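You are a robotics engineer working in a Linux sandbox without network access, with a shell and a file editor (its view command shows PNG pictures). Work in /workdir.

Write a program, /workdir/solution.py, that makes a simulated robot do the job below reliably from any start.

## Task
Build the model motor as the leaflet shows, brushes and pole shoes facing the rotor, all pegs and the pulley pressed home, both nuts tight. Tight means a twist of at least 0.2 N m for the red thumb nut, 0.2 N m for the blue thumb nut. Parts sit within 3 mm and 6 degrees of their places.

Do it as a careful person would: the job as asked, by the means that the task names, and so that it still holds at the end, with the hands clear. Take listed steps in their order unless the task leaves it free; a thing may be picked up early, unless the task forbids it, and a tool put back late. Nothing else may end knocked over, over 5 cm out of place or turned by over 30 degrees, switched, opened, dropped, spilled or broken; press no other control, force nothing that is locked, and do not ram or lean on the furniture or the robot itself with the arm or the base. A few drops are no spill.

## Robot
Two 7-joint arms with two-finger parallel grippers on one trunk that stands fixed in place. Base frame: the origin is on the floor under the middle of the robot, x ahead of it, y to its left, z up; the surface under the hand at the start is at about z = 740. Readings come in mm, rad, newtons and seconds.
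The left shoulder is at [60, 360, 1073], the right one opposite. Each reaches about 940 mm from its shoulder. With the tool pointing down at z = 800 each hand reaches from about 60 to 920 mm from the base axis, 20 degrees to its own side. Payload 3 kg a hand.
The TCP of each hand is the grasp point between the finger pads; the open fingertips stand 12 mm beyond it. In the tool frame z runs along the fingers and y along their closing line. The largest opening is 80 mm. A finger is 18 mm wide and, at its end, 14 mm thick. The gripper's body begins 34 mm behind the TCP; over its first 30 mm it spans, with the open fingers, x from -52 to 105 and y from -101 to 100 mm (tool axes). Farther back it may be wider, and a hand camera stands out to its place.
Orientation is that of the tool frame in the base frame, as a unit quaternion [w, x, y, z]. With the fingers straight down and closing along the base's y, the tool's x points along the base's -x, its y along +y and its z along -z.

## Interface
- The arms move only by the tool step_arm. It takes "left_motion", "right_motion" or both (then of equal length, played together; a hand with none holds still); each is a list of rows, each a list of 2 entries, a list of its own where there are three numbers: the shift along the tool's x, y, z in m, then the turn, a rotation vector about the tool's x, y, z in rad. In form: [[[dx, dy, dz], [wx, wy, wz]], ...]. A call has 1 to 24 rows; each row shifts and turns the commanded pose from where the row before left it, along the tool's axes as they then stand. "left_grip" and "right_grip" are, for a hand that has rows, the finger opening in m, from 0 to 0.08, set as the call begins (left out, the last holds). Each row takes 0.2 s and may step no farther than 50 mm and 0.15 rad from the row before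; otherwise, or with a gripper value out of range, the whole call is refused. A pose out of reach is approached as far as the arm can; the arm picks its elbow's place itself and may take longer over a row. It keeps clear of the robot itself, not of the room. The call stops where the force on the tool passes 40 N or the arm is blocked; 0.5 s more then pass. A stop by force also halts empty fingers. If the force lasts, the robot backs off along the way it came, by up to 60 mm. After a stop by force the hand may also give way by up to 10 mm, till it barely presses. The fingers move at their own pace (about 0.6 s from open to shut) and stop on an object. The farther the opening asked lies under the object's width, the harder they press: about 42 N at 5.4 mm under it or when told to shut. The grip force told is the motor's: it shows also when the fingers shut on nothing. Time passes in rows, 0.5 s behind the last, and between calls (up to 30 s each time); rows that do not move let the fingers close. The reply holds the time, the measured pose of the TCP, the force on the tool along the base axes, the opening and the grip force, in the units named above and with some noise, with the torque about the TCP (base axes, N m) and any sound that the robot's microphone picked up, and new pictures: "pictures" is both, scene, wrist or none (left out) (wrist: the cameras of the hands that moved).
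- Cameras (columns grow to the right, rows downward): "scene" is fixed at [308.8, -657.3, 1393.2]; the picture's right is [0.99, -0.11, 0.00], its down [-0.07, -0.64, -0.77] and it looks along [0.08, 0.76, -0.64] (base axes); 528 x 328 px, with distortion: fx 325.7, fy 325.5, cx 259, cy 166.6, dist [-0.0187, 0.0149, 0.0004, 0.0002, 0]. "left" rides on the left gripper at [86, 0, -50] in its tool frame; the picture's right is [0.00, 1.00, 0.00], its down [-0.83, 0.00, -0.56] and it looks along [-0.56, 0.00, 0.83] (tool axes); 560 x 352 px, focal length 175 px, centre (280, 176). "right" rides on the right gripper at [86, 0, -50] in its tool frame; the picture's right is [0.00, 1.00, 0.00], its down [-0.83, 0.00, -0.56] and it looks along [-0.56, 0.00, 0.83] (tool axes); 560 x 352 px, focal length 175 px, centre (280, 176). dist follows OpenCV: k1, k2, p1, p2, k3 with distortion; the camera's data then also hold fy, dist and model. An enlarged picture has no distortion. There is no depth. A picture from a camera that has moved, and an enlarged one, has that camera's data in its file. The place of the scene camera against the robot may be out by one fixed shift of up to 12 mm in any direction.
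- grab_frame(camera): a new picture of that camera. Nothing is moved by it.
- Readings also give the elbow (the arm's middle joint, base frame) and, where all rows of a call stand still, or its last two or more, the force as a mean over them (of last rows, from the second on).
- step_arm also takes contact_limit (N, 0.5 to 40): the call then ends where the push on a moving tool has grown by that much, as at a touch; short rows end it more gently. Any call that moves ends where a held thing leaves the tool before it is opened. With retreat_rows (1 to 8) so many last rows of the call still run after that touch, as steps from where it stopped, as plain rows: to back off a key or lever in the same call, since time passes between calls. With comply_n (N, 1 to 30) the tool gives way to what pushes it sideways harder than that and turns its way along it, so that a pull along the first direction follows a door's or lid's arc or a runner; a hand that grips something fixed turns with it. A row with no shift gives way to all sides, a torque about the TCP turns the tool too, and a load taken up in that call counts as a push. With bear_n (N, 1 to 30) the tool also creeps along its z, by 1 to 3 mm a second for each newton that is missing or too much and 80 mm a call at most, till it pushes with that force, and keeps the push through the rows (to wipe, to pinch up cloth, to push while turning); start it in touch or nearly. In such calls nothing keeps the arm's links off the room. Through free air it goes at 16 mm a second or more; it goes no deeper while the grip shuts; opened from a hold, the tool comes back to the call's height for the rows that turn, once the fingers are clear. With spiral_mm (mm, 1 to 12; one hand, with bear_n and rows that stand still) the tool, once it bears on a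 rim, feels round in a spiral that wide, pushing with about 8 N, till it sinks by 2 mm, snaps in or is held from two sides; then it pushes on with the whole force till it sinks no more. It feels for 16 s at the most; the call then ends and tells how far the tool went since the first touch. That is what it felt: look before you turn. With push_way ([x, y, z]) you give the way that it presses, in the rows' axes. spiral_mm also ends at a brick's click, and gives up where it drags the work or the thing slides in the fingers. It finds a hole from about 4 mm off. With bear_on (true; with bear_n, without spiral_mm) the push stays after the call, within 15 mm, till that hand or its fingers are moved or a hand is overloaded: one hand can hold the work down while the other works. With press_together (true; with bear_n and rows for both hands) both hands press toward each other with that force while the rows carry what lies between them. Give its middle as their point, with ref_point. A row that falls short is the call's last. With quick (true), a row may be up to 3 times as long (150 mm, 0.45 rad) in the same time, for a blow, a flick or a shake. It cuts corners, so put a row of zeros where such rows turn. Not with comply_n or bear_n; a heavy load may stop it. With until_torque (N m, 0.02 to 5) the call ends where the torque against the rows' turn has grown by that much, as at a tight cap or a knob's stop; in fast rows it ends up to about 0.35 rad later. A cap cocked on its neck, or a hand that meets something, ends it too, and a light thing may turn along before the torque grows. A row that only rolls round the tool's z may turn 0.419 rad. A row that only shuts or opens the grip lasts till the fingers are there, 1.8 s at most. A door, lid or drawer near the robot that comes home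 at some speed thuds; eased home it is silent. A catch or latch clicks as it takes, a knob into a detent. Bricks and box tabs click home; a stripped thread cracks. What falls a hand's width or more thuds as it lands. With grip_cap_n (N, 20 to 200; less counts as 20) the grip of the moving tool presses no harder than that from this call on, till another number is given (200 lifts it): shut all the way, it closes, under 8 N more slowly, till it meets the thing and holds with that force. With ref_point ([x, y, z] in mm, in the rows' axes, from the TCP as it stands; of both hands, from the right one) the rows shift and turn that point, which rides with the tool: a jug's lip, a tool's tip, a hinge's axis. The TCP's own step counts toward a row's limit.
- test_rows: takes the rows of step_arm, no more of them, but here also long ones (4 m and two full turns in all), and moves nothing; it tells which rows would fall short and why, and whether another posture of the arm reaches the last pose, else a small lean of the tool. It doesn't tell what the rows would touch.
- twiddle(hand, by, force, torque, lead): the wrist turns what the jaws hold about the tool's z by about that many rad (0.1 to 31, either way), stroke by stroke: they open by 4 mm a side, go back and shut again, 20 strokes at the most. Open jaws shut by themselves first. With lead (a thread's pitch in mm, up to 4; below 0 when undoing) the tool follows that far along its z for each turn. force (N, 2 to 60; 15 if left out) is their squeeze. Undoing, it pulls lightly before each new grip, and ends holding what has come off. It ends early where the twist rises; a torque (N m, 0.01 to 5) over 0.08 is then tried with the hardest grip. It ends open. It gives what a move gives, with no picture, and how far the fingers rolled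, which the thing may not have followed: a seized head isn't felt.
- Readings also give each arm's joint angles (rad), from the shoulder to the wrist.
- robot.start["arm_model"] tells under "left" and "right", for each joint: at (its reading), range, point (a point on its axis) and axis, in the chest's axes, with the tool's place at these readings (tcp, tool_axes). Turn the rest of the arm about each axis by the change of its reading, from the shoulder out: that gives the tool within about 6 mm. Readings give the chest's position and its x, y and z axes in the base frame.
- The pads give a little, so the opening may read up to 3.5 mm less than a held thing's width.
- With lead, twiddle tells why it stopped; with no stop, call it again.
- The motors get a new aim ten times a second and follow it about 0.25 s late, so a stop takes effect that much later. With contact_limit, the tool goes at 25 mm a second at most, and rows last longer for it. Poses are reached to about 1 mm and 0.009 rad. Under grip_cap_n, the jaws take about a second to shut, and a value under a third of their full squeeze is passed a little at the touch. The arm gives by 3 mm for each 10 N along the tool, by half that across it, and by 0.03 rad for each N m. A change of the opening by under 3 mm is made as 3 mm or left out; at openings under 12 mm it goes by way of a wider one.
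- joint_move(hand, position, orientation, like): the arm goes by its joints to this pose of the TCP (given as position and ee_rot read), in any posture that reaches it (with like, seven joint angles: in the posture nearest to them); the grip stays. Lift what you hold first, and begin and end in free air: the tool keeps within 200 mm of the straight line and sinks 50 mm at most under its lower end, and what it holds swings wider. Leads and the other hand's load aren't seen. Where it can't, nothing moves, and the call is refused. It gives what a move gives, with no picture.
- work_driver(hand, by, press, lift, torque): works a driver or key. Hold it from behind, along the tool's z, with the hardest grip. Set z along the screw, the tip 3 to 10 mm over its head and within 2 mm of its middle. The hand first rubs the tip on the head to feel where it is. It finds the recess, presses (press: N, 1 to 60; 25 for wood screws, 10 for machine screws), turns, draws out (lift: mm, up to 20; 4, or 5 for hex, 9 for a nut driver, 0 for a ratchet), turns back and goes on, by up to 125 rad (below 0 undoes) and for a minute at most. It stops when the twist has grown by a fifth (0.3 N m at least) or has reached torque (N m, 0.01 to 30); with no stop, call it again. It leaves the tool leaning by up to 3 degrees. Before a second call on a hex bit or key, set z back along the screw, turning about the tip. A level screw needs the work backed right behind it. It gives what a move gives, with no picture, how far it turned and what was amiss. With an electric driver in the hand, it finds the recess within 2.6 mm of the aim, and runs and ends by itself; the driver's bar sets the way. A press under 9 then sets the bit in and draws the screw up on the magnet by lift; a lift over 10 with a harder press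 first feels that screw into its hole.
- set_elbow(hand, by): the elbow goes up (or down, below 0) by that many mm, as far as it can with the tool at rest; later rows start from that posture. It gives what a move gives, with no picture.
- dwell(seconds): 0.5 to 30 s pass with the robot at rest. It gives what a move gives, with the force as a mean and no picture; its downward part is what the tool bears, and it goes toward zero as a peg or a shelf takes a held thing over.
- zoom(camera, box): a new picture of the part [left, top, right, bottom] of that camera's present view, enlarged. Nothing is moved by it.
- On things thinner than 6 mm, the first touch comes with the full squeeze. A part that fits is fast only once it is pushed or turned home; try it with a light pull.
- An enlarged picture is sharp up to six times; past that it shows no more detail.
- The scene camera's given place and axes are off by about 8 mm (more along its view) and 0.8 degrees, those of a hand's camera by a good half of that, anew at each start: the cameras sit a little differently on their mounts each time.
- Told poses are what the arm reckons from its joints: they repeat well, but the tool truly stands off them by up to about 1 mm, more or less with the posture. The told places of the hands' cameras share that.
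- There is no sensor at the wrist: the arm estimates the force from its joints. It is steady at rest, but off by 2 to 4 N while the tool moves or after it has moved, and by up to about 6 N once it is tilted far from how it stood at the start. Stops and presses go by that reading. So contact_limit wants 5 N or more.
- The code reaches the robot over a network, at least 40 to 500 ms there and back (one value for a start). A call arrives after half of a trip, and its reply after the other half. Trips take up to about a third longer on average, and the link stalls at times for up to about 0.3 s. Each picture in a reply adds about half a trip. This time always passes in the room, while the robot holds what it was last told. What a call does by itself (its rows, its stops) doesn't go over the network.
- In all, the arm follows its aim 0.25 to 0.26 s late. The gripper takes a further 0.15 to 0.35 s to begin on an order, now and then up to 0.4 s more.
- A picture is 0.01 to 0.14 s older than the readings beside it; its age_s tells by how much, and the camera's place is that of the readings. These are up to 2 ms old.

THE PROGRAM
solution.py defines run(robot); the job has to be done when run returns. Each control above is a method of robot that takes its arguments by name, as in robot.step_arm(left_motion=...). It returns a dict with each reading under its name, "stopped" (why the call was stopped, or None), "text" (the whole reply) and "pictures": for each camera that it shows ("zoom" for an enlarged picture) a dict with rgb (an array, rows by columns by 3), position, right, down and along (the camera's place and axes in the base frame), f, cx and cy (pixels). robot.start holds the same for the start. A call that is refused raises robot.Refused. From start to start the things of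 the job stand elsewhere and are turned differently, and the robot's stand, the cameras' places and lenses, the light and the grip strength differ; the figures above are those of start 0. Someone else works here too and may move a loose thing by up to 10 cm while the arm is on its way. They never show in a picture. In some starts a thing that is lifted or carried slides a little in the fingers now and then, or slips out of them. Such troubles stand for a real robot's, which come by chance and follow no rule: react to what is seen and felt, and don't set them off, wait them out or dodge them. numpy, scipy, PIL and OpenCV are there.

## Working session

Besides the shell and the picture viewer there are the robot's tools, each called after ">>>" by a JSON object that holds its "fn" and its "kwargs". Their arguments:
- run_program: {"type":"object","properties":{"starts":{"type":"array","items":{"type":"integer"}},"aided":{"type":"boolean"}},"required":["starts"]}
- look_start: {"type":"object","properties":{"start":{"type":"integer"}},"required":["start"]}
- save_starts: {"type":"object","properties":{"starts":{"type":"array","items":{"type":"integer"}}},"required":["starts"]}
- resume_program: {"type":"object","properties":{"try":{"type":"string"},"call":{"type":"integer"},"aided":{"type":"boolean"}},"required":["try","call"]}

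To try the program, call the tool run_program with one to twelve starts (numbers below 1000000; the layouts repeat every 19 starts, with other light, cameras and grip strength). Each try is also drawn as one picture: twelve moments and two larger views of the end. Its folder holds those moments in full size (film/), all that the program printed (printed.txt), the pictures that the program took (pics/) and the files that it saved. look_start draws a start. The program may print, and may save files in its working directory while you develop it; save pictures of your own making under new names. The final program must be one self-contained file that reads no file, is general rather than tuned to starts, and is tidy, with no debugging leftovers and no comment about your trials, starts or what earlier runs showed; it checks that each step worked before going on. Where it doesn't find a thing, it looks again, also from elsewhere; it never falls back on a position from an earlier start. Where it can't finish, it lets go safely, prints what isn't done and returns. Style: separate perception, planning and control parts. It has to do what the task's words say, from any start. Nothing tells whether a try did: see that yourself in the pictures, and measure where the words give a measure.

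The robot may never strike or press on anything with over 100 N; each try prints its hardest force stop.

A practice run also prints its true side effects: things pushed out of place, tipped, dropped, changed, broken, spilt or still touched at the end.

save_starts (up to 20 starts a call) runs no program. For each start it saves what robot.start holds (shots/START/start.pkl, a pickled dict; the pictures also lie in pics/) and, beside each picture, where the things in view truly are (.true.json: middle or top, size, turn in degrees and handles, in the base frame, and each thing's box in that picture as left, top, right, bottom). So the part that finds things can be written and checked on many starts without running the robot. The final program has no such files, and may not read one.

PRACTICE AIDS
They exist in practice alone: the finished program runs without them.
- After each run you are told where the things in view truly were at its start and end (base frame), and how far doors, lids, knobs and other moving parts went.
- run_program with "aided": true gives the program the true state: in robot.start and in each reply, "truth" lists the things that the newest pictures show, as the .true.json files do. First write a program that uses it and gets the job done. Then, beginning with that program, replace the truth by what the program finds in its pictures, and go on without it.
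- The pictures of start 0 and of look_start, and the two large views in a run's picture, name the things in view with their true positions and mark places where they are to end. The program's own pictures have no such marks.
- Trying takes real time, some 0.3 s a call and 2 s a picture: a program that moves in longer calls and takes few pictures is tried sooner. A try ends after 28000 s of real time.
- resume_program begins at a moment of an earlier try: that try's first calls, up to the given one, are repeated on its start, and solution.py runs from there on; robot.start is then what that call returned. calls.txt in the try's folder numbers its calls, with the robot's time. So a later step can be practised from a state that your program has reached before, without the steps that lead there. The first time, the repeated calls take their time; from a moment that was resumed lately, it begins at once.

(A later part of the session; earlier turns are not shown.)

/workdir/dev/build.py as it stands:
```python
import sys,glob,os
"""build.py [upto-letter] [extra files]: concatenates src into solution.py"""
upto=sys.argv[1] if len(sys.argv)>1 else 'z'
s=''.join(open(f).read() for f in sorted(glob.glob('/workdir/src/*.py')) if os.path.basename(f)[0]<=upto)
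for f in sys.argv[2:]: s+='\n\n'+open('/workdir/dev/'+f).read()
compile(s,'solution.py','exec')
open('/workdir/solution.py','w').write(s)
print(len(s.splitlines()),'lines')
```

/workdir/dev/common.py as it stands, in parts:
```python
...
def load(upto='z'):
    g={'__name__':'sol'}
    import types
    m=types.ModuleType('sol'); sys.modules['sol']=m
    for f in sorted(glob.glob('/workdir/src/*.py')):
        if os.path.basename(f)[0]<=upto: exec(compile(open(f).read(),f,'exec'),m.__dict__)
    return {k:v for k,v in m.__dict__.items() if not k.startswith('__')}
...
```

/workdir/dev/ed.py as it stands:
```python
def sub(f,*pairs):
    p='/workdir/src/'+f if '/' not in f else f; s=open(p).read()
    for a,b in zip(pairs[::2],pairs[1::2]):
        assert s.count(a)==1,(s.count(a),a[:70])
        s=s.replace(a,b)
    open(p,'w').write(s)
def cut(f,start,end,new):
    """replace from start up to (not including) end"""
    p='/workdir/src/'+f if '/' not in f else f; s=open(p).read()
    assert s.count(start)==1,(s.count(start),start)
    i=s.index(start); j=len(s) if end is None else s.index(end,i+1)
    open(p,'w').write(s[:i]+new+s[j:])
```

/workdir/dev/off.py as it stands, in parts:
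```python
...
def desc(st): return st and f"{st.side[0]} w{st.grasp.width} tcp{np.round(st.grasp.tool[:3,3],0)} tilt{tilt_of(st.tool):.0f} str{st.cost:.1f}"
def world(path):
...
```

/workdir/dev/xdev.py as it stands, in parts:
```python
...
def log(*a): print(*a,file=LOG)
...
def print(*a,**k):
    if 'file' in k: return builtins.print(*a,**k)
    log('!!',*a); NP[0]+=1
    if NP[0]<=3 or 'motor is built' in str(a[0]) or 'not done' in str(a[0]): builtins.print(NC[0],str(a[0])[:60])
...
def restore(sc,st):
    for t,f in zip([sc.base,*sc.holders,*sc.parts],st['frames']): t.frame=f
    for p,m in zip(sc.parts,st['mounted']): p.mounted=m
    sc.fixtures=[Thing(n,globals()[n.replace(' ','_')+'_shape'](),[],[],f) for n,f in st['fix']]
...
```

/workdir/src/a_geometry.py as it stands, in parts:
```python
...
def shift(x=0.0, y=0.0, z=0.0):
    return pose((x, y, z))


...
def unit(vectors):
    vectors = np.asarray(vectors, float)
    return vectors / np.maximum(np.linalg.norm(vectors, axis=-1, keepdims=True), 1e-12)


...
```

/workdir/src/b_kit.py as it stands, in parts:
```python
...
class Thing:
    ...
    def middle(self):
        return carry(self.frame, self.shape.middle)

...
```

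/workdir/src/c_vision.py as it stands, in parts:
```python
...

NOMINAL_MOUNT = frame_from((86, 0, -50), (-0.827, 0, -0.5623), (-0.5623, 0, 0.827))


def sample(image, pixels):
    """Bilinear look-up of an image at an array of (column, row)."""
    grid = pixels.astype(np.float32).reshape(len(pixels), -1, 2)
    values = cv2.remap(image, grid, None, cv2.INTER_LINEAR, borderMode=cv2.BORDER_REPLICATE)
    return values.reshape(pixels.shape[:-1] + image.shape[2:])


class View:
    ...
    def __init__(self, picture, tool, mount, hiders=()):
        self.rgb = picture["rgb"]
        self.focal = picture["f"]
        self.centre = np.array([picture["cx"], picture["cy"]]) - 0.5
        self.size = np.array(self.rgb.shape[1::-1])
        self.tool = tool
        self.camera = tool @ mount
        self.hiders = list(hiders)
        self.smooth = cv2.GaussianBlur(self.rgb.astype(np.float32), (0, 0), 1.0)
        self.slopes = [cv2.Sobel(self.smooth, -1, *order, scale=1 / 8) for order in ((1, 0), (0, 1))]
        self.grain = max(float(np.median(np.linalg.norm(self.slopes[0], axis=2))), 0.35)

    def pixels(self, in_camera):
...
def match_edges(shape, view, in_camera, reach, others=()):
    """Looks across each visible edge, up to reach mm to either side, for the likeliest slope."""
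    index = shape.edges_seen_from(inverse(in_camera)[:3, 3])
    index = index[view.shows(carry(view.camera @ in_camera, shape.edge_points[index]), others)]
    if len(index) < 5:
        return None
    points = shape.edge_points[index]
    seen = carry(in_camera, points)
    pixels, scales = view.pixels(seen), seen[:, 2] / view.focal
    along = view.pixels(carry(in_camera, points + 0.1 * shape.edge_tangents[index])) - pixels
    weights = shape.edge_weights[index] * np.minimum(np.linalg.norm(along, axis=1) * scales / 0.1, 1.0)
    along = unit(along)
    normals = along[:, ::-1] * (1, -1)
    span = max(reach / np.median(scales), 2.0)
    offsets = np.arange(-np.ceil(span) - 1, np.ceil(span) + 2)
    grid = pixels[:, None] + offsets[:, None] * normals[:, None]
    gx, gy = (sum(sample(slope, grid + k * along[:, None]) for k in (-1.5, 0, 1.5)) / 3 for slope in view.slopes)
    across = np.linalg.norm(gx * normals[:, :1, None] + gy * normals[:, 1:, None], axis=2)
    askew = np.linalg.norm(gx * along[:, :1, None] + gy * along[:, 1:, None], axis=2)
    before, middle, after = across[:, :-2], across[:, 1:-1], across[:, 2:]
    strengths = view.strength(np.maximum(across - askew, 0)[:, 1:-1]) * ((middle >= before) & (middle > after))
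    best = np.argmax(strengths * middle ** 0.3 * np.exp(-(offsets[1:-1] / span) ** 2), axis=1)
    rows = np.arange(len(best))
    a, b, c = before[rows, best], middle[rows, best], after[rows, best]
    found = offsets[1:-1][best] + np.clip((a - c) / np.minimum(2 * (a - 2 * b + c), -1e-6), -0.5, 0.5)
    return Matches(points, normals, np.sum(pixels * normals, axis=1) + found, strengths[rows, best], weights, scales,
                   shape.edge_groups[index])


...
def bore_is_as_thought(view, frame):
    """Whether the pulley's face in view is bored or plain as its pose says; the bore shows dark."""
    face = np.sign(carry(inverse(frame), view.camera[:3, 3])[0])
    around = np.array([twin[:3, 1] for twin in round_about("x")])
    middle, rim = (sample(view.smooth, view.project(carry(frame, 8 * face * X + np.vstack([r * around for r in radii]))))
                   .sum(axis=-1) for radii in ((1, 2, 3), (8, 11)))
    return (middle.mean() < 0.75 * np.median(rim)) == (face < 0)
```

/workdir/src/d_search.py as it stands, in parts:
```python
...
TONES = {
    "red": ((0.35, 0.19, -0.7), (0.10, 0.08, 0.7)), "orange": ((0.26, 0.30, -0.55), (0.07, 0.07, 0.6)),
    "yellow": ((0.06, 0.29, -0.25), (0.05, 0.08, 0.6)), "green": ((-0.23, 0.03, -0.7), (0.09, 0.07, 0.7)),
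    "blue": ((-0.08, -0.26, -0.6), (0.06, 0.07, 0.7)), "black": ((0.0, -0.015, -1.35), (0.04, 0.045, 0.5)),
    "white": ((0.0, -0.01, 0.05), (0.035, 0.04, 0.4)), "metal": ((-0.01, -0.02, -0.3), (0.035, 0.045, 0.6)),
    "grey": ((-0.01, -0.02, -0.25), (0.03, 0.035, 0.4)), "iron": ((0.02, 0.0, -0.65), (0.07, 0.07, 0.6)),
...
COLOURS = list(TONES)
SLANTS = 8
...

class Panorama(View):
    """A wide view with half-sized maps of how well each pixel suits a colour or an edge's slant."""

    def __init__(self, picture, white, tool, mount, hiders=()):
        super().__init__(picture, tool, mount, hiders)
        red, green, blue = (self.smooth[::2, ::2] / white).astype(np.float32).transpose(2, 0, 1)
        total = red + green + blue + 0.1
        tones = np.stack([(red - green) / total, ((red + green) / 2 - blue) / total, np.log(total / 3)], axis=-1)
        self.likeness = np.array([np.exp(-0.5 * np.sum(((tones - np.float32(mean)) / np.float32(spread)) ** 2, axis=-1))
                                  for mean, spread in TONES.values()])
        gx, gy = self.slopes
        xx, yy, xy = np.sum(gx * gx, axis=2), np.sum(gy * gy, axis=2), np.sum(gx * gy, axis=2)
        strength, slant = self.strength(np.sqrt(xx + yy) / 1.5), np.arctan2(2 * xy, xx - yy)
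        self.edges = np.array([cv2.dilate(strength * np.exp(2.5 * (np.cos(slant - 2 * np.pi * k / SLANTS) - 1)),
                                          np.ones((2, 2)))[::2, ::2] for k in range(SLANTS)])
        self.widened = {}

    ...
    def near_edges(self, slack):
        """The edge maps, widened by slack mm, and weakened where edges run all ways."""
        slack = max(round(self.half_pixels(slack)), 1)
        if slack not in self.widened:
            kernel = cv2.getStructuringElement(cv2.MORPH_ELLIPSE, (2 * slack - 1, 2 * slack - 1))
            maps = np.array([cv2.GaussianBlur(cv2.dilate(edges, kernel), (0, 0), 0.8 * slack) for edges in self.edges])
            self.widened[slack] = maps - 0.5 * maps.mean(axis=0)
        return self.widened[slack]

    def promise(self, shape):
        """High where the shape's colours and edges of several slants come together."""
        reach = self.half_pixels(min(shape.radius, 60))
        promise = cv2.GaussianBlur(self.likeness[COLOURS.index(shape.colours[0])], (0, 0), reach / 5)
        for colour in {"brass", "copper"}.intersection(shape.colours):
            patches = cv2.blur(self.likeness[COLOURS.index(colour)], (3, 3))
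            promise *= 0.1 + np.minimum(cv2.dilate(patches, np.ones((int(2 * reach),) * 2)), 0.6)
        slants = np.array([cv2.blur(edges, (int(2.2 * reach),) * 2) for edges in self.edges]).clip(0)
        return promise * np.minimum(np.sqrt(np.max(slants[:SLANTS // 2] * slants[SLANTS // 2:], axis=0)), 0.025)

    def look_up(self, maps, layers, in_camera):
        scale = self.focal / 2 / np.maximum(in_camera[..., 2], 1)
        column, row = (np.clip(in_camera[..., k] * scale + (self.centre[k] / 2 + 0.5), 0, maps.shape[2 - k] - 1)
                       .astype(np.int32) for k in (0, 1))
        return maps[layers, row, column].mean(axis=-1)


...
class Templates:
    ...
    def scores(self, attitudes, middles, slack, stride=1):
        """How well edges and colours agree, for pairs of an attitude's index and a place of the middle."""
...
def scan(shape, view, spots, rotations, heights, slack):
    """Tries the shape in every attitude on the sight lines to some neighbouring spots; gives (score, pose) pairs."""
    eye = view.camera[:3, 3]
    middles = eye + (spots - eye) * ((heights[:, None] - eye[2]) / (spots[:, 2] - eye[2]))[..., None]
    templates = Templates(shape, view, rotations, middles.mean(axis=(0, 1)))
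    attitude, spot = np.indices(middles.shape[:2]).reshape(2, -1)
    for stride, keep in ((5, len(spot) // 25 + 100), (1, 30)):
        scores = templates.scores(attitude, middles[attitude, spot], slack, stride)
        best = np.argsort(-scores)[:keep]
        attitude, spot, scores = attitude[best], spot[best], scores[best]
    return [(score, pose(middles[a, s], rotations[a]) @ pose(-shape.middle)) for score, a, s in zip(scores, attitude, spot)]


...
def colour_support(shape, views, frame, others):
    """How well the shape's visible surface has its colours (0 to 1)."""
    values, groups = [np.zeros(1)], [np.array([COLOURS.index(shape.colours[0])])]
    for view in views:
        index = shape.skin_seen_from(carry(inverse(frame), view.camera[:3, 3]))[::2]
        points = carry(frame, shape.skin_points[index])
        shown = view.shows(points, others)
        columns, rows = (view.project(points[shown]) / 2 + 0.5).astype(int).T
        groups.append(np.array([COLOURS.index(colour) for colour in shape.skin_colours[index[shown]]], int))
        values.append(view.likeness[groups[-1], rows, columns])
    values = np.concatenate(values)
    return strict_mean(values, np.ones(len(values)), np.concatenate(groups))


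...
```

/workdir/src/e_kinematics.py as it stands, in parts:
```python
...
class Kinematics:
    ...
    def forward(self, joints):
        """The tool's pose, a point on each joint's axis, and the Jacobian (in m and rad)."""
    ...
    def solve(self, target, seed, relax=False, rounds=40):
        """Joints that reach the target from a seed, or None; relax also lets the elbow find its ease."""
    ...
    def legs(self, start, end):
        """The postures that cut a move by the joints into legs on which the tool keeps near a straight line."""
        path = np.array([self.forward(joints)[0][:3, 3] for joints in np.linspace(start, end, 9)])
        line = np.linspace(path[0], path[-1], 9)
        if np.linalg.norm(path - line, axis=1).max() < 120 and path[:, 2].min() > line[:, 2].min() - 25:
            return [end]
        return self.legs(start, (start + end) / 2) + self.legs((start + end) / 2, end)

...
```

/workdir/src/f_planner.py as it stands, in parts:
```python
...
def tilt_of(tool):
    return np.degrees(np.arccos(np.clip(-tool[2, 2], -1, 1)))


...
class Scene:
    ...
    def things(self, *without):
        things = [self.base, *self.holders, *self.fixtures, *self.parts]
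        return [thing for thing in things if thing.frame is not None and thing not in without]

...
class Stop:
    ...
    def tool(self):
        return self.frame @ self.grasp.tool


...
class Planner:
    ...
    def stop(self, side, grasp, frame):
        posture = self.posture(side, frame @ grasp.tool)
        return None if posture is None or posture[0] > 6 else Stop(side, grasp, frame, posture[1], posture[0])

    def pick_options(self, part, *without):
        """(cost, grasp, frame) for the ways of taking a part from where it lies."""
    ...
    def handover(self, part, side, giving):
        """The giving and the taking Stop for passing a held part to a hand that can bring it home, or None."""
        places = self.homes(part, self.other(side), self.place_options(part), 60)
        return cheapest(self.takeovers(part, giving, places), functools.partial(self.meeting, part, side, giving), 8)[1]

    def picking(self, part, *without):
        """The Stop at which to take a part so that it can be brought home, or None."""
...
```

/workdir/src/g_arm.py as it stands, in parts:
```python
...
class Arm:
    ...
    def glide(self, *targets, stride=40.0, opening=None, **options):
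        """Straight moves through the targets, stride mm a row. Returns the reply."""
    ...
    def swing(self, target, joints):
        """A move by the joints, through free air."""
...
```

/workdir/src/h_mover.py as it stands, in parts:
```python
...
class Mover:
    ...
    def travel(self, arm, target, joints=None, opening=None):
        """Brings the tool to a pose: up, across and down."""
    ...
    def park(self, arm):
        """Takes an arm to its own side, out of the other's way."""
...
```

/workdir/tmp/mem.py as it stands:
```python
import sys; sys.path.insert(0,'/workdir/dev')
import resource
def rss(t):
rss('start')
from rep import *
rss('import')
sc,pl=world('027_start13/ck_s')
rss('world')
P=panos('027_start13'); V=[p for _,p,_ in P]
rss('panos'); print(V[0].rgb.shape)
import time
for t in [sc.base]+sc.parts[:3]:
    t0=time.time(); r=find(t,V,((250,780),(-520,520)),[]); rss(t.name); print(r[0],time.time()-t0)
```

```bash
cd /workdir; cp -r src tmp/src_027; cat > tmp/e.py <<'E'
import sys; sys.path.insert(0,'/workdir/dev')
from ed import *
sub('c_vision','''        self.smooth = cv2.GaussianBlur(self.rgb.astype(np.float32), (0, 0), 1.0)
        self.slopes = [cv2.Sobel(self.smooth, -1, *order, scale=1 / 8) for order in ((1, 0), (0, 1))]
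        self.grain = max(float(np.median(np.linalg.norm(self.slopes[0], axis=2))), 0.35)
''','''        smooth = self.smoothed()
        self.slopes = [np.int16(np.rint(cv2.Sobel(smooth, -1, *order, scale=FINE / 8))) for order in ((1, 0), (0, 1))]
        self.grain = max(float(np.median(np.linalg.norm(self.slopes[0][::2, ::2], axis=2))) / FINE, 0.35)

    def smoothed(self):
        return cv2.GaussianBlur(self.rgb.astype(np.float32), (0, 0), 1.0)
''',
'''(-0.5623, 0, 0.827))
''','''(-0.5623, 0, 0.827))
FINE = np.float32(127)  # Maps of pictures are kept as whole numbers, in so many steps to the unit.
''',
'''sum(sample(slope, grid + k * along[:, None]) for k in (-1.5, 0, 1.5)) / 3 for''','''sum(sample(slope, grid + k * along[:, None]) / FINE for k in (-1.5, 0, 1.5)) / 3 for''',
'sample(view.smooth, ','sample(view.smoothed(), ')
sub('d_search','(self.smooth[::2, ::2] / white)','(self.smoothed()[::2, ::2] / white)',
'''        self.likeness = np.array([np.exp(-0.5 * np.sum(((tones - np.float32(mean)) / np.float32(spread)) ** 2, axis=-1))
                                  for mean, spread in TONES.values()])
        gx, gy = self.slopes
''','''        self.likeness = packed(np.exp(-0.5 * np.sum(((tones - np.float32(mean)) / np.float32(spread)) ** 2, axis=-1))
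                               for mean, spread in TONES.values())
        gx, gy = (slope / FINE for slope in self.slopes)
''',
'''        self.edges = np.array([cv2.dilate(strength * np.exp(2.5 * (np.cos(slant - 2 * np.pi * k / SLANTS) - 1)),
                                          np.ones((2, 2)))[::2, ::2] for k in range(SLANTS)])
''','''        self.edges = packed(cv2.dilate(strength * np.exp(2.5 * (np.cos(slant - 2 * np.pi * k / SLANTS) - 1)),
                                       np.ones((2, 2)))[::2, ::2] for k in range(SLANTS))
''',
'''cv2.dilate(edges, kernel), (0, 0), 0.8 * slack) for edges in self.edges])
            self.widened[slack] = maps - 0.5 * maps.mean(axis=0)''','''cv2.dilate(edges / FINE, kernel), (0, 0), 0.8 * slack) for edges in self.edges])
            self.widened[slack] = packed(maps - 0.5 * maps.mean(axis=0))''',
'self.likeness[COLOURS.index(shape.colours[0])], (0, 0)','self.likeness[COLOURS.index(shape.colours[0])] / FINE, (0, 0)',
'cv2.blur(self.likeness[COLOURS.index(colour)], (3, 3))','cv2.blur(self.likeness[COLOURS.index(colour)] / FINE, (3, 3))',
'cv2.blur(edges, (int(2.2','cv2.blur(edges / FINE, (int(2.2',
'return maps[layers, row, column].mean(axis=-1)','return maps[layers, row, column].mean(axis=-1) / FINE',
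'values.append(view.likeness[groups[-1], rows, columns])','values.append(view.likeness[groups[-1], rows, columns] / FINE)',
'''class Panorama(View):''','''def packed(maps):
    return np.array([np.int8(np.rint(values * FINE)) for values in maps])


class Panorama(View):''',
'''        scores = templates.scores(attitude, middles[attitude, spot], slack, stride)
''','''        scores = np.concatenate([templates.scores(attitude[some], middles[attitude[some], spot[some]], slack, stride)
                                 for some in np.array_split(np.arange(len(spot)), len(spot) // 8000 + 1)])
''')
E
python3 tmp/e.py; python3 tmp/mem.py
```

```text
start 10 10
import 83 83
world 93 96
panos 526 526
(704, 1120, 3)
base 588 588
0.5645419080619692 0.988457441329956
black post 625 624
0.6719351985353821 1.509889841079712
white post 681 800
0.4577591543991422 5.440587282180786
rotor 681 800
0.4854427323691405 3.8350629806518555Traceback (most recent call last):
  File "/workdir/tmp/e.py", line 3, in <module>
    sub('c_vision','''        self.smooth = cv2.GaussianBlur(self.rgb.astype(np.float32), (0, 0), 1.0)
    ~~~^^^^^^^^^^^^^^^^^^^^^^^^^^^^^^^^^^^^^^^^^^^^^^^^^^^^^^^^^^^^^^^^^^^^^^^^^^^^^^^^^^^^^^^^^^^^^^^
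            self.slopes = [cv2.Sobel(self.smooth, -1, *order, scale=1 / 8) for order in ((1, 0), (0, 1))]
            ^^^^^^^^^^^^^^^^^^^^^^^^^^^^^^^^^^^^^^^^^^^^^^^^^^^^^^^^^^^^^^^^^^^^^^^^^^^^^^^^^^^^^^^^^^^^^
    ...<12 lines>...
    '''sum(sample(slope, grid + k * along[:, None]) for k in (-1.5, 0, 1.5)) / 3 for''','''sum(sample(slope, grid + k * along[:, None]) / FINE for k in (-1.5, 0, 1.5)) / 3 for''',
    ^^^^^^^^^^^^^^^^^^^^^^^^^^^^^^^^^^^^^^^^^^^^^^^^^^^^^^^^^^^^^^^^^^^^^^^^^^^^^^^^^^^^^^^^^^^^^^^^^^^^^^^^^^^^^^^^^^^^^^^^^^^^^^^^^^^^^^^^^^^^^^^^^^^^^^^^^^^^^^^^^^^^^^^^^^^^^^^
    'sample(view.smooth, ','sample(view.smoothed(), ')
    ^^^^^^^^^^^^^^^^^^^^^^^^^^^^^^^^^^^^^^^^^^^^^^^^^^
  File "/workdir/dev/ed.py", line 2, in sub
    p='/workdir/src/'+f if '/' not in f else f; s=open(p).read()
                                                  ~~~~^^^
FileNotFoundError: [Errno 2] No such file or directory: '/workdir/src/c_vision'
```

```bash
cd /workdir; for s in 13 16 17; do echo "--- $s"; grep -n -B4 -m2 REFUSED runs/027_start$s/log.txt | cut -c1-330; done
```

```text
--- 13
290-  seat 351 proud=-0.03 sup 0.88 base [ 0.4  0.1 -0. ][-0.   0.1 -0. ] felt [ 0.3  0.2 -0. ]
291-== 4 white cap call 351
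292-  picking white cap 2s l w14.5 tcp[ 7. -0.  8.] tilt0 str0.0 at[ 287. -296.  754.]
293- 352 752.0 step l  [449.4  46.3 878.1] F [ 0.  -0.6 -0.8] w 56.0 
294:353 joint_move REFUSED it found no way there; nothing moved
295-!! the left arm refused a move: it found no way there; nothing moved
296-  picking white cap 2s l w14.5 tcp[ 7. -0.  8.] tilt0 str0.0 at[ 287. -296.  754.]
297:354 joint_move REFUSED it found no way there; nothing moved
--- 16
155-  load 196 slid=False sup 0.82/252 [-0.1  0.2  0.2][ 0.3  0.3 -0.1]
156-  placing white post 0s None
157-  handover white post 1s ['r w48 tcp[10.  0.  8.] tilt45 str0.0 at[500.  55. 867.]', 'l w48 tcp[ 0.  0. 35.] tilt45 str0.0 at[500.  82. 879.]']
158- 197 482.9 step r  [ 478.1 -302.3  831.8] F [ 0.3 -0.4 -2. ] w 47.0 
159:198 joint_move REFUSED it found no way there; nothing moved
160-!! the right arm refused a move: it found no way there; nothing moved
161-  placing white post 0s None
162-  handover white post 1s ['r w48 tcp[10.  0.  8.] tilt45 str0.0 at[500.  55. 867.]', 'l w48 tcp[ 0.  0. 35.] tilt45 str0.0 at[500.  82. 879.]']
163:199 joint_move REFUSED it found no way there; nothing moved
--- 17
236-  load 290 slid=True sup 0.84/65 [0.5 0.1 0.1][-0.   2.4  0. ]
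237-  placing black cap 0s None
238-  handover black cap 1s ['r w14.5 tcp[11. -2.  7.] tilt59 str0.0 at[501.  13. 910.]', 'l w47.5 tcp[-2.  0. 11.] tilt59 str0.0 at[500.  25. 906.]']
239- 291 631.4 step r  [394.4 -22.6 832.7] F [-0.6 -1.1 -0.6] w 14.1 
240:292 joint_move REFUSED it found no way there; nothing moved
241-!! the right arm refused a move: it found no way there; nothing moved
242-  placing black cap 0s None
243-  handover black cap 0s ['r w14.5 tcp[11. -2.  7.] tilt59 str0.0 at[501.  13. 910.]', 'l w47.5 tcp[-2.  0. 11.] tilt59 str0.0 at[500.  25. 906.]']
244:293 joint_move REFUSED it found no way there; nothing moved
```

```bash
cd /workdir; sed -i "s/sub('c_vision'/sub('c_vision.py'/; s/sub('d_search'/sub('d_search.py'/" tmp/e.py; python3 tmp/e.py; python3 tmp/mem.py; sed -n 1,3p runs/027_start13/calls.txt; sed -n 350,354p runs/027_start13/calls.txt | cut -c1-400; ls runs/027_start13 | head -30 | tr '\n' ' '; grep -c REFUSED runs/*/log.txt | grep -v ':0'
```

```text
start 10 10
import 84 84
world 93 96
panos 243 282
(704, 1120, 3)
base 266 282
0.564587847117348 0.6518871784210205
black post 281 282
0.6718970084651517 1.017230749130249
white post 291 304
0.45451996161241687 4.395644664764404
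rotor 291 304
0.481103074535678 3.776278495788574
1 3.2 s joint_move
2 6.6 s joint_move
3 7.8 s dwell
350 747.6 s dwell
351 748.0 s zoom
352 752.0 s step_arm
353 761.1 s joint_move
calls.txt ck0.pkl ck1.pkl ck2.pkl ck3.pkl ck4.pkl ck_end.pkl ck_s.pkl film film.png log.txt none187.pkl none201.pkl pics printed.txt solution.py v0097_look.jpg v0100_look.jpg v0106_load.jpg v0115_look.jpg v0120_look.jpg v0123_look.jpg v0141_look.jpg v0144_look.jpg v0150_load.jpg v0155_load.jpg v0160_look.jpg v0163_look.jpg v0169_load.jpg v0174_load.jpg runs/021_start0/log.txt:1
runs/023_start0/log.txt:2
runs/027_start13/log.txt:4
runs/027_start16/log.txt:3
runs/027_start17/log.txt:4
runs/027_start2/log.txt:4
```

```bash
cd /workdir; W=210 dev/lg 027_start17 "== 3" | head -40; echo; W=210 dev/lg 027_start16 "== 1" | head -42;  grep -B5 -m1 REFUSED runs/027_start2/log.txt | cut -c1-230
```

```text
== 3 black cap call 276
  picking black cap 2s r w14.5 tcp[10. -3.  8.] tilt17 str0.3 at[394. -22. 758.]
 277 608.3 step r  [ 499.7 -160.3  869.7] F [0.2 0.4 0.7] w 48.1 
 278 613.1 join r  [371.6 -10.6 869.1] F [ 0.6 -1.7 -0.1] w 48.1 
 279 614.3 step r right_grip=0.022 [371.8 -11.  838.5] F [-0.3 -0.9  1.7] w 21.8 
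  look 281 True sup 0.69/112 [-0.2  0.3 -0. ][-0.1 -0.1  0.4]
 282 617.8 step r  [383.4 -16.5 796. ] F [-0.9 -1.2  0.8] w 21.8 
  look 284 True sup 0.66/106 [ 0.2 -0.1 -0.2][-0.2 -0.2  0. ]
 285 622.3 step r contact_limi=7.0 [393.6 -22.2 757.8] F [ 0.4 -1.6  0.7] w 21.8 
 286 623.7 step r right_grip=0.0 [393.5 -22.3 757.8] F [ 0.3 -1.5  0.8] w 14.1 
 287 625.3 step r contact_limi=16 [393.9 -22.3 769.4] F [-0.1 -1.5 -0.7] w 14.1 
 288 627.7 step r  [394.8 -22.8 802.3] F [-0.3 -1.4  0.8] w 14.1 
  load 290 slid=True sup 0.84/65 [0.5 0.1 0.1][-0.   2.4  0. ]
  placing black cap 0s None
  handover black cap 1s ['r w14.5 tcp[11. -2.  7.] tilt59 str0.0 at[501.  13. 910.]', 'l w47.5 tcp[-2.  0. 11.] tilt59 str0.0 at[500.  25. 906.]']
 291 631.4 step r  [394.4 -22.6 832.7] F [-0.6 -1.1 -0.6] w 14.1 
292 joint_move REFUSED it found no way there; nothing moved
!! the right arm refused a move: it found no way there; nothing moved
  placing black cap 0s None
  handover black cap 0s ['r w14.5 tcp[11. -2.  7.] tilt59 str0.0 at[501.  13. 910.]', 'l w47.5 tcp[-2.  0. 11.] tilt59 str0.0 at[500.  25. 906.]']
293 joint_move REFUSED it found no way there; nothing moved
!! the right arm refused a move: it found no way there; nothing moved
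  placing black cap 0s None
  handover black cap 0s ['r w14.5 tcp[11. -2.  7.] tilt59 str0.0 at[501.  13. 910.]', 'l w47.5 tcp[-2.  0. 11.] tilt59 str0.0 at[500.  25. 906.]']
294 joint_move REFUSED it found no way there; nothing moved
!! the right arm refused a move: it found no way there; nothing moved
  placing black cap 0s None
  handover black cap 0s ['r w14.5 tcp[11. -2.  7.] tilt59 str0.0 at[501.  13. 910.]', 'l w47.5 tcp[-2.  0. 11.] tilt59 str0.0 at[500.  25. 906.]']
295 joint_move REFUSED it found no way there; nothing moved
!! the right arm refused a move: it found no way there; nothing moved
  laying black cap 0s r w14.5 tcp[11. -2.  7.] tilt18 str0.0 at[ 495. -345.  777.]
 296 635.6 step r  [394.7 -21.8 897.3] F [ 0.5 -0.6 -0.3] w 14.1 
 297 641.8 join r  [ 495.  -344.9  876.9] F [-0.4  1.7  0.5] w 14.1 
 298 643.0 step r  [ 495.4 -345.   847.3] F [ 0.8  0.  -0.1] w 14.1 
 299 646.3 step r contact_limi=7.0 [ 495.3 -344.8  791.9] F [0.5 0.7 0.7] w 14.1 
 300 648.8 step r contact_limi=7.0 [ 495.  -344.7  778.2] F [ 0.4  1.  -0.3] w 14.1 row 8: TOUCH
 301 650.5 step r right_grip=0.022 [ 495.  -344.7  778.2] F [ 0.4  0.9 -0.2] w 21.8 
 302 652.4 step r  [ 495.3 -358.2  820.7] F [ 0.7  1.2 -0.3] w 21.8 
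  look 304 True sup 0.83/105 [ 0.1 -0.1 -0.1][-0.2 -0.1 -0. ]
 305 657.5 join r  [ 450.1 -640.3 1010.2] F [0.6 0.1 0. ] w 21.8 

== 1 white post call 176
 177 445.4 step l  [600.4 -14.7 861.4] F [-0.2 -0.3 -1.9] w 56.1 
 178 447.5 join l  [638.6 358.1 951.4] F [-1.3 -1.5 -1.9] w 56.1 
 179 449.6 join l  [ 449.3  640.1 1009.9] F [-1.1 -1.4 -3.6] w 56.1 
 180 453.0 join r  [ 595.8 -161.3  917.8] F [-0.5 -0.8 -0.1] w 56.3 
 181 455.2 step r right_grip=0.032 [ 596.5 -160.8  916.8] F [-1.1 -1.1  0.5] w 32.1 
  look 183 False sup 0.14/127 [0. 0. 0.][0. 0. 0.]
!! the bridge is not where it was seen
  picking white post 3s r w48 tcp[10.  0.  8.] tilt0 str0.0 at[ 478. -303.  757.]
 184 463.9 join r  [ 478.2 -303.   842.8] F [-0.3 -0.9  0.2] w 32.1 
 185 465.3 step r right_grip=0.056 [ 478.5 -302.8  842.9] F [ 0.1 -0.6  0.2] w 56.3 
  look 187 True sup 0.88/318 [ 0.1  0.3 -0.2][-0.3 -0.2  0.2]
 188 468.6 step r  [ 478.6 -302.1  797.3] F [ 0.3 -1.   0.8] w 56.3 
  look 190 True sup 0.86/306 [ 0.1 -0.1 -0.2][-0.1 -0.2  0. ]
 191 473.2 step r contact_limi=7.0 [ 478.3 -302.3  756.2] F [ 0.9 -1.5  0.7] w 56.3 
 192 475.1 step r right_grip=0.0 [ 478.4 -302.3  756.3] F [ 0.9 -1.4  0.7] w 47.0 
 193 476.8 step r contact_limi=16 [ 478.6 -302.3  768.5] F [-0.2  0.4 -0.8] w 47.0 
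 194 478.4 step r  [ 478.4 -302.   800.8] F [ 0.1 -1.  -0.3] w 47.0 
  load 196 slid=False sup 0.82/252 [-0.1  0.2  0.2][ 0.3  0.3 -0.1]
  placing white post 0s None
  handover white post 1s ['r w48 tcp[10.  0.  8.] tilt45 str0.0 at[500.  55. 867.]', 'l w48 tcp[ 0.  0. 35.] tilt45 str0.0 at[500.  82. 879.]']
 197 482.9 step r  [ 478.1 -302.3  831.8] F [ 0.3 -0.4 -2. ] w 47.0 
198 joint_move REFUSED it found no way there; nothing moved
!! the right arm refused a move: it found no way there; nothing moved
  placing white post 0s None
  handover white post 1s ['r w48 tcp[10.  0.  8.] tilt45 str0.0 at[500.  55. 867.]', 'l w48 tcp[ 0.  0. 35.] tilt45 str0.0 at[500.  82. 879.]']
199 joint_move REFUSED it found no way there; nothing moved
!! the right arm refused a move: it found no way there; nothing moved
  placing white post 0s None
  handover white post 3s ['r w48 tcp[10.  0.  8.] tilt45 str0.0 at[500.  55. 867.]', 'l w48 tcp[ 0.  0. 35.] tilt45 str0.0 at[500.  82. 879.]']
200 joint_move REFUSED it found no way there; nothing moved
!! the right arm refused a move: it found no way there; nothing moved
  laying white post 0s r w48 tcp[10.  0.  8.] tilt0 str0.0 at[ 481. -320.  757.]
 201 493.8 join r  [ 481.3 -320.2  826.8] F [-0.1  0.1 -1.8] w 47.0 
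 202 497.1 step r contact_limi=7.0 [ 480.9 -320.   772.1] F [-0.5  0.   0.4] w 47.0 
 203 499.8 step r contact_limi=7.0 [ 480.7 -320.1  756.6] F [ 0.6 -0.5  0.1] w 47.0 row 8: TOUCH
 204 501.5 step r right_grip=0.056 [ 480.6 -320.1  756.6] F [ 0.7 -0.3 -0.7] w 56.1 
 205 503.4 step r  [ 480.7 -320.1  801.7] F [-1.3  0.2 -0.2] w 56.1 
  look 207 True sup 0.88/307 [ 0.1  0.2 -0.3][ 0.1  0.5 -0.1]
 208 509.4 join r  [ 450.  -640.6 1010.2] F [ 0.8 -0.7 -0.7] w 56.1 
!! not done: white post, rotor, black cap, white cap, pulley, yellow brush holder, green brush holder, red pole shoe, blue pole shoe, first coil, second coil, bridge, red nut, blue nut
== end 208 205.78888491
 298 609.2 step l  [475.6 280.7 807.2] F [-0.1  1.   0.3] w 47.1 
  load 300 slid=False sup 0.80/109 [-0.1  0.  -0.4][ 0.1 -0.6 -0.1]
  placing black cap 0s None
  handover black cap 1s ['l w47.5 tcp[9. 0. 2.] tilt60 str0.0 at[450. 129. 908.]', 'r w13.5 tcp[-0. -0. 18.] tilt60 str0.0 at[450. 111. 909.]']
 301 612.8 step l  [475.4 280.9 837. ] F [ 0.5 -0.3  0.4] w 47.1 
302 joint_move REFUSED it found no way there; nothing moved
```

```bash
cd /workdir; cat > tmp/t.py <<'E'
import sys; sys.path.insert(0,'/workdir/dev')
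from off import *
for run,k in(('027_start17/ck3',3),('027_start16/ck1',1),('027_start13/ck4',4)):
    sc,pl=world(run); p=sc.parts[k]; st=pl.picking(p); print(run,desc(st),st.joints)
    K=pl.kinematics[st.side]; print(K.low,K.high)
    if k==4:
        t=st.tool@shift(z=-85); j=K.solve(t,st.joints); print(t[:3],j); print(K.forward(j)[1]); continue
    h=pl.handover(p,st.side,st.grasp); print([desc(x) for x in h]); print(h[0].tool[:3],h[0].joints,h[1].joints)
    j0=K.solve(shift(z=75)@st.tool,st.joints); print(j0)
    print(np.array([K.forward(j)[0][:3,3] for j in np.linspace(j0,h[0].joints,7)]).round(),len(K.legs(j0,h[0].joints)))
    print(K.forward(h[0].joints)[1].round())
E
python3 tmp/t.py
```

```text
027_start17/ck3 r w14.5 tcp[10. -3.  8.] tilt17 str0.3 [ 1.51  0.58 -0.58  2.47  0.09  0.16  1.46]
[-2.86 -1.73 -2.86  0.1  -2.86 -0.58 -3.65] [2.86 1.73 2.86 3.04 2.86 3.12 2.08]
['r w14.5 tcp[10. -3.  8.] tilt59 str0.0', 'l w47.5 tcp[-2.  0. 11.] tilt59 str0.0']
[[ -0.99   0.15   0.   500.13]
 [  0.08   0.5    0.86  13.15]
 [  0.13   0.85  -0.51 909.74]] [ 0.52  0.29  0.01  2.27  1.7   0.84 -0.75] [ 0.46  0.26  0.01  2.33  1.65  0.88 -2.19]
[ 1.74  0.38 -0.84  2.52 -0.02  0.32  1.5 ]
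[[394. -22. 833.]
 [406. -39. 823.]
 [411. -46. 818.]
 [418. -39. 821.]
 [431. -22. 836.]
 [458.  -2. 865.]
 [500.  13. 910.]] 1
[[  60. -360. 1073.]
 [  60. -360. 1073.]
 [ 139. -314. 1375.]
 [ 207. -274. 1352.]
 [ 445. -130. 1074.]
 [ 445. -130. 1074.]
 [ 500.  -73.  961.]]
027_start16/ck1 r w48 tcp[10.  0. 15.] tilt0 str0.0 [0.13 0.4  0.   2.59 0.   0.15 0.68]
[-2.86 -1.73 -2.86  0.1  -2.86 -0.58 -3.65] [2.86 1.73 2.86 3.04 2.86 3.12 2.08]
['r w48 tcp[10.  0. 15.] tilt45 str0.0', 'l w14 tcp[ 0. 20. 42.] tilt45 str0.0']
[[  0.5   -0.87   0.   497.87]
 [ -0.61  -0.35   0.71  53.95]
 [ -0.61  -0.35  -0.71 866.92]] [ 0.67  0.41  0.03  2.15  1.55  0.57 -2.78] [ 0.42  0.23  0.01  2.38  1.4   0.71 -0.78]
[ 0.13  0.16 -0.    2.64  0.    0.35  0.68]
[[ 484. -306.  832.]
 [ 502. -262.  835.]
 [ 514. -209.  838.]
 [ 520. -150.  842.]
 [ 519.  -85.  847.]
 [ 512.  -16.  856.]
 [ 498.   54.  867.]] 1
[[  60. -360. 1073.]
 [  60. -360. 1073.]
 [ 159. -281. 1363.]
 [ 217. -233. 1330.]
 [ 430.  -53. 1053.]
 [ 430.  -53. 1053.]
 [ 498.  -17.  938.]]
027_start13/ck4 l w14.5 tcp[ 7. -0.  8.] tilt0 str0.0 [ 1.24  0.9   0.    1.55  0.    0.69 -1.48]
[-2.86 -1.73 -2.86  0.1  -2.86 -0.58 -3.65] [2.86 1.73 2.86 3.04 2.86 3.12 2.08]
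[[   0.91    0.41   -0.    287.31]
 [   0.41   -0.91    0.   -296.32]
 [  -0.     -0.     -1.    838.73]] [ 1.24  0.73  0.    1.6   0.    0.8  -1.48]
[[  59.76  360.02 1073.2 ]
 [  59.76  360.02 1073.2 ]
 [ 129.09  160.17 1308.  ]
 [ 149.2   102.31 1252.7 ]
 [ 258.53 -213.03 1045.75]
 [ 258.53 -213.03 1045.75]
 [ 287.35 -296.16  938.73]]
```

```bash
cd /workdir; cat > dev/h1.py <<'E'
def _run():
    import time
    sc,pl,mv=job.scene,job.planner,job.mover
    st0=pickle.load(open('/workdir/runs/027_start16/ck1.pkl','rb')); restore(sc,st0)
    R=mv.arms['right']; L=mv.arms['left']; mv.park(L); K=R.kinematics
    j0=np.array([0.13,0.16,0,2.64,0,0.35,0.68]); j1=np.array([0.67,0.41,0.03,2.15,1.55,0.57,-2.78])
    def tryit(tag,j,dz=0,dz0=0):
        mv.travel(R,shift(z=dz0)@K.forward(j0)[0],j0); log('at',R.joints)
        t=shift(z=dz)@K.forward(j)[0]
        try: R.swing(t,K.solve(t,j)); log(tag,'OK',R.joints,j); return True
        except Trouble as e: log(tag,'refused',j); return False
    tryit('plain',j1)
    tryit('high end',j1,100)
    tryit('high both',j1,100,100)
    tryit('high start',j1,0,100)
    tryit('half',(j0+j1)/2)
    j2=j1.copy(); j2[6]=-0.75; tryit('j7',j2)
    j2=j1.copy(); j2[4]=0.8; tryit('j5',j2)
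job.run=_run
E
echo "dict(hook='h1.py')" > dev/cfg.txt; python3 dev/build.py z xdev.py
```

```text
2778 lines
```

>>> {"fn": "run_program", "kwargs": {"starts": [16]}}

```text
start 16: the program ran to its end; ended at 69 s after 19 calls; force stops 0; side effects: none; picture: runs/028_start16/film.png
truly, at the start (base frame, mm): motor rotor middle [465.0, -61.0, 770.0], turned 179.0 degrees; field coil middle [487.0, 157.0, 753.0], turned 46.0 degrees; field coil middle [429.0, -215.0, 753.0], turned 100.0 degrees; steel bridge middle [562.0, 255.0, 745.0], turned 71.0 degrees; black bearing post middle [641.0, 22.0, 751.0], turned -90.0 degrees; white bearing post middle [484.0, -306.0, 747.0], turned 149.0 degrees; black bearing cap middle [575.0, 233.0, 756.0], turned -109.0 degrees; white bearing cap middle [634.0, -414.0, 747.0], turned -164.0 degrees; orange pulley middle [499.0, -435.0, 762.0], turned 156.0 degrees; yellow brush holder middle [689.0, -47.0, 747.0], turned -92.0 degrees; green brush holder middle [573.0, -229.0, 747.0], turned -86.0 degrees; red pole shoe middle [754.0, -25.0, 755.0], turned 148.0 degrees; blue pole shoe middle [728.0, -390.0, 753.0], turned -61.0 degrees; red thumb nut middle [746.0, 132.0, 747.0], turned -85.0 degrees; blue thumb nut middle [480.0, -503.0, 747.0], turned 175.0 degrees; motor parts holder middle [625.0, 106.0, 750.0], turned -90.0 degrees
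truly, at the end (base frame, mm): motor rotor middle [465.0, -61.0, 770.0], turned 179.0 degrees; field coil middle [487.0, 157.0, 753.0], turned 46.0 degrees; field coil middle [429.0, -215.0, 753.0], turned 100.0 degrees; steel bridge middle [562.0, 255.0, 745.0], turned 71.0 degrees; black bearing post middle [641.0, 22.0, 751.0], turned -90.0 degrees; white bearing post middle [484.0, -306.0, 747.0], turned 149.0 degrees; black bearing cap middle [575.0, 233.0, 756.0], turned -109.0 degrees; white bearing cap middle [634.0, -414.0, 747.0], turned -164.0 degrees; orange pulley middle [499.0, -435.0, 762.0], turned 156.0 degrees; yellow brush holder middle [689.0, -47.0, 747.0], turned -92.0 degrees; green brush holder middle [573.0, -229.0, 747.0], turned -86.0 degrees; red pole shoe middle [754.0, -25.0, 755.0], turned 148.0 degrees; blue pole shoe middle [728.0, -390.0, 753.0], turned -61.0 degrees; red thumb nut middle [746.0, 132.0, 747.0], turned -85.0 degrees; blue thumb nut middle [480.0, -503.0, 747.0], turned 175.0 degrees; rotor rest middle [464.0, -64.0, 756.0], turned -91.0 degrees
```

```bash
cd /workdir; cut -c1-220 runs/028_start16/log.txt
```

```text
 1 2.7 join l  [ 449.7  640.4 1009.6] F [-0.4 -1.5  0.9] w 80.0 
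 2 4.4 join r  [ 481.2 -304.9  829.9] F [ 0.5 -0.1  0.4] w 80.0 
at [ 0.15  0.16 -0.02  2.64  0.01  0.34  0.67]
 3 9.8 join r  [496.3  58.5 869.3] F [-0.9 -1.9  1.5] w 80.0 
plain OK [ 0.62  0.41  0.09  2.15  1.53  0.55 -2.78] [ 0.67  0.41  0.03  2.15  1.55  0.57 -2.78]
 4 10.9 step r  [496.3  57.7 898.9] F [-0.6 -0.9  1. ] w 80.0 
 5 16.3 join r  [ 481.  -305.   895.2] F [-0.5  0.  -0.1] w 80.0 
 6 17.7 step r  [ 480.7 -304.4  830.1] F [ 0.3 -0.7  0.4] w 80.0 
at [ 0.33  0.16 -0.18  2.64  0.09  0.35  0.62]
 7 22.7 join r  [495.7  57.6 969.6] F [-0.4 -1.6  1.9] w 80.0 
high end OK [ 0.62  0.19  0.07  2.21  1.3   0.59 -2.49] [ 0.67  0.41  0.03  2.15  1.55  0.57 -2.78]
 8 27.8 join r  [ 480.4 -305.2  929.7] F [ 0.  -0.2  0.5] w 80.0 
at [ 0.12 -0.12  0.01  2.62  0.    0.65  0.67]
 9 32.9 join r  [495.9  57.8 969.2] F [ 0.2 -1.2  1.5] w 80.0 
high both OK [ 0.64  0.19  0.05  2.21  1.32  0.59 -2.5 ] [ 0.67  0.41  0.03  2.15  1.55  0.57 -2.78]
 10 38.0 join r  [ 481.  -304.9  930. ] F [ 0.2 -0.1  1.2] w 80.0 
at [ 0.14 -0.12 -0.01  2.62 -0.    0.65  0.68]
 11 43.5 join r  [496.   58.  869.1] F [-0.4 -1.9  2.2] w 80.0 
high start OK [ 0.65  0.41  0.05  2.15  1.53  0.56 -2.77] [ 0.67  0.41  0.03  2.15  1.55  0.57 -2.78]
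 12 44.6 step r  [495.7  58.1 899.3] F [ 0.1 -1.8  0.4] w 80.0 
 13 49.9 join r  [ 481.5 -304.8  895.1] F [-0.2 -0.5 -0.2] w 80.0 
 14 51.3 step r  [ 481.  -304.4  830.1] F [ 0.9 -1.1 -0.2] w 80.0 
at [ 0.31  0.16 -0.17  2.64  0.08  0.35  0.62]
 15 54.6 join r  [ 518.2 -147.1  840.6] F [-0.3 -1.1  0.1] w 80.0 
half OK [ 0.4   0.29  0.02  2.4   0.78  0.46 -1.05] [ 0.4   0.28  0.01  2.4   0.78  0.46 -1.05]
 16 57.8 join r  [ 481.1 -304.4  829.8] F [-0.6  0.   0. ] w 80.0 
at [ 0.16  0.16 -0.03  2.64  0.01  0.35  0.68]
 17 60.7 join r  [495.8  58.5 869.3] F [-0.8 -2.1  0.5] w 80.0 
j7 OK [ 0.67  0.41  0.03  2.15  1.54  0.57 -0.74] [ 0.67  0.41  0.03  2.15  1.55  0.57 -0.75]
 18 63.6 join r  [ 480.6 -304.6  829.9] F [0.4 0.3 0.6] w 80.0 
at [ 0.14  0.16 -0.01  2.64  0.01  0.35  0.67]
 19 69.0 join r  [486.1  36.6 855. ] F [-0.1 -2.2  1. ] w 80.0 
j5 OK [ 0.61  0.41  0.09  2.15  0.77  0.55 -2.76] [ 0.67  0.41  0.03  2.15  0.8   0.57 -2.78]
== end 19 0.91211881
```

```bash
cd /workdir; cat > tmp/t.py <<'E'
import sys; sys.path.insert(0,'/workdir/dev')
from off import *
sc,pl=world('027_start16/ck1'); p=sc.parts[1]; sc.parts[12].frame=None
print(sc.base.frame[:3,3],[ (t.name,t.middle.round()) for t in sc.things() if abs(t.middle[1]+100)<250])
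for g in [g for c,g,_ in pl.pick_options(p) if g.width==48 and abs(g.tool[2,3]-8)<1 and abs(abs(g.tool[0,3])-10.5)<1 and tilt_of(p.frame@g.tool)<3]:
    st=pl.stop('right',g,p.frame)
    if not st: continue
    K=pl.kinematics[st.side]
    h=pl.handover(p,st.side,st.grasp); print(desc(st),[desc(x) for x in h or []])
    if not h: continue
    print(h[0].tool[:3],h[0].joints,h[1].joints)
    j0=K.solve(shift(z=75)@st.tool,st.joints); print(j0)
    print(np.array([K.forward(j)[0][:3,3] for j in np.linspace(j0,h[0].joints,7)]).round(),len(K.legs(j0,h[0].joints)))
E
python3 tmp/t.py; grep -B3 -m1 REFUSED runs/021_start0/log.txt runs/023_start0/log.txt | cut -c1-200
```

```text
[ 600.14 -100.43  762.24] [('base', array([ 600., -100.,  751.])), ('parts holder', array([ 624., -305.,  750.])), ('parts holder', array([625., 106., 750.])), ('leaflet', array([905.,  41., 872.])), ('rotor rest', array([465., -64., 756.])), ('black post', array([600., -26., 776.])), ('white post', array([ 483., -306.,  747.])), ('rotor', array([465., -61., 770.])), ('yellow brush holder', array([744.,  48., 747.])), ('green brush holder', array([ 494., -228.,  746.])), ('red pole shoe', array([754., -25., 755.])), ('first coil', array([ 429., -215.,  754.])), ('red nut', array([746., 132., 747.]))]
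r w48 tcp[10.  0.  8.] tilt0 str0.0 ['r w48 tcp[10.  0.  8.] tilt53 str0.0', 'l w48 tcp[-1.  0. 32.] tilt52 str0.0']
[[ -0.     1.    -0.   500.  ]
 [  0.61   0.     0.79  56.06]
 [  0.79   0.    -0.61 836.99]] [0.64 0.5  0.02 2.13 1.75 0.69 0.66] [ 0.38  0.34  0.01  2.35  1.58  0.82 -2.56]
[ 0.14  0.15 -0.    2.65  0.    0.34 -2.46]
[[ 478. -303.  832.]
 [ 492. -262.  828.]
 [ 502. -212.  824.]
 [ 506. -153.  822.]
 [ 507.  -86.  823.]
 [ 505.  -16.  828.]
 [ 500.   56.  837.]] 1
r w48 tcp[10.  0.  8.] tilt0 str0.0 ['r w48 tcp[10.  0.  8.] tilt45 str0.0', 'l w48 tcp[ 0.  0. 35.] tilt45 str0.0']
[[  0.    -1.     0.   500.  ]
 [ -0.71  -0.     0.71  55.23]
 [ -0.71  -0.    -0.71 867.69]] [ 0.67  0.41  0.03  2.15  1.54  0.57 -2.25] [0.43 0.23 0.01 2.38 1.42 0.7  0.78]
[ 0.14  0.15 -0.    2.65  0.    0.34  0.69]
[[ 478. -303.  832.]
 [ 498. -259.  835.]
 [ 511. -207.  838.]
 [ 518. -149.  842.]
 [ 518.  -84.  848.]
 [ 512.  -15.  856.]
 [ 500.   55.  868.]] 1
r w48 tcp[10. -0.  8.] tilt0 str0.0 ['r w48 tcp[10. -0.  8.] tilt45 str0.0', 'l w48 tcp[ 0.  0. 35.] tilt45 str0.0']
[[ -0.    -1.     0.   500.  ]
 [ -0.71   0.     0.71  55.23]
 [ -0.71   0.    -0.71 867.69]] [ 0.67  0.41  0.03  2.15  1.54  0.57 -2.25] [0.43 0.23 0.01 2.38 1.42 0.7  0.78]
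[ 0.14  0.15 -0.    2.65  0.    0.34  0.69]
[[ 478. -303.  832.]
 [ 498. -259.  835.]
 [ 511. -207.  838.]
 [ 518. -149.  842.]
 [ 518.  -84.  848.]
 [ 512.  -15.  856.]
 [ 500.   55.  868.]] 1
r w48 tcp[10. -0.  8.] tilt0 str0.0 ['r w48 tcp[10. -0.  8.] tilt53 str0.0', 'l w48 tcp[-1.  0. 32.] tilt52 str0.0']
[[ -0.     1.     0.   500.  ]
 [  0.61   0.     0.79  56.06]
 [  0.79   0.    -0.61 836.99]] [0.64 0.5  0.02 2.13 1.75 0.69 0.66] [ 0.38  0.34  0.01  2.35  1.58  0.82 -2.56]
[ 0.14  0.15 -0.    2.65  0.    0.34 -2.46]
[[ 478. -303.  832.]
 [ 492. -262.  828.]
 [ 502. -212.  824.]
 [ 506. -153.  822.]
 [ 507.  -86.  823.]
 [ 505.  -16.  828.]
 [ 500.   56.  837.]] 1
runs/021_start0/log.txt-  placing yellow brush holder 0s None
runs/021_start0/log.txt-  handover yellow brush holder 1s ['l w25.5 tcp[10.  0. 17.] tilt52 str0.0 at[ 502. -105.  904.]', 'r w13.5 tcp[ 0. -2. 47.] tilt52 str0.0 at[ 497. -134.  914.]']
runs/021_start0/log.txt- 427 660.4 step l  [470.9 404.7 912. ] F [ 0.1  1.  -0.9] w 25.0 
runs/021_start0/log.txt:428 joint_move REFUSED it found no way there; nothing moved
--
runs/023_start0/log.txt-  placing yellow brush holder 0s r w13.5 tcp[ 0. -4. 36.] tilt15 str0.0 at[463.  88. 799.]
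runs/023_start0/log.txt- 427 747.7 join l  [ 449.6  640.1 1009.9] F [-1.   0.4 -1.6] w 33.9 
runs/023_start0/log.txt- 428 750.6 step r  [ 500.6 -135.3 1163.3] F [0.4 0.9 1. ] w 14.0 
runs/023_start0/log.txt:429 joint_move REFUSED it found no way there; nothing moved
```

```bash
cd /workdir; cat > dev/h1.py <<'E'
def _run():
    sc,pl,mv=job.scene,job.planner,job.mover
    R=mv.arms['right']; L=mv.arms['left']; K=R.kinematics; R.aim=R.tool; L.aim=L.tool
    log(R.joints,L.joints,L.tool[:3,3])
    j0=R.joints.copy(); home=R.tool.copy(); j1=np.array([0.67,0.41,0.03,2.15,1.54,0.57,-2.25])
    def back():
        log('back'); 
        try: R.swing(shift(z=60)@home,j0)
        except Trouble: log('back refused')
        R.glide(home)
    def tryit(tag,j,dz=0,dz0=0):
        if dz0: R.glide(shift(z=dz0)@home)
        t=shift(z=dz)@K.forward(j)[0]
        try: R.swing(t,K.solve(t,j)); log(tag,'OK',R.joints,j); back(); return True
        except Trouble as e:
            log(tag,'refused',j)
            if dz0: R.glide(home)
            return False
    tryit('plain',j1)
    tryit('tiny',j0,15)
    tryit('high end',j1,100)
    tryit('high start',j1,0,100)
    tryit('high both',j1,100,100)
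    tryit('half',(j0+j1)/2)
    j2=j1.copy(); j2[6]=-0.75; tryit('j7',j2)
    j2=j1.copy(); j2[4]=0.8; tryit('j5',j2)
job.run=_run
E
echo "dict(hook='h1.py',resume='027_start16/ck1',call=197)" > dev/cfg.txt; python3 dev/build.py z xdev.py
```

```text
2778 lines
```

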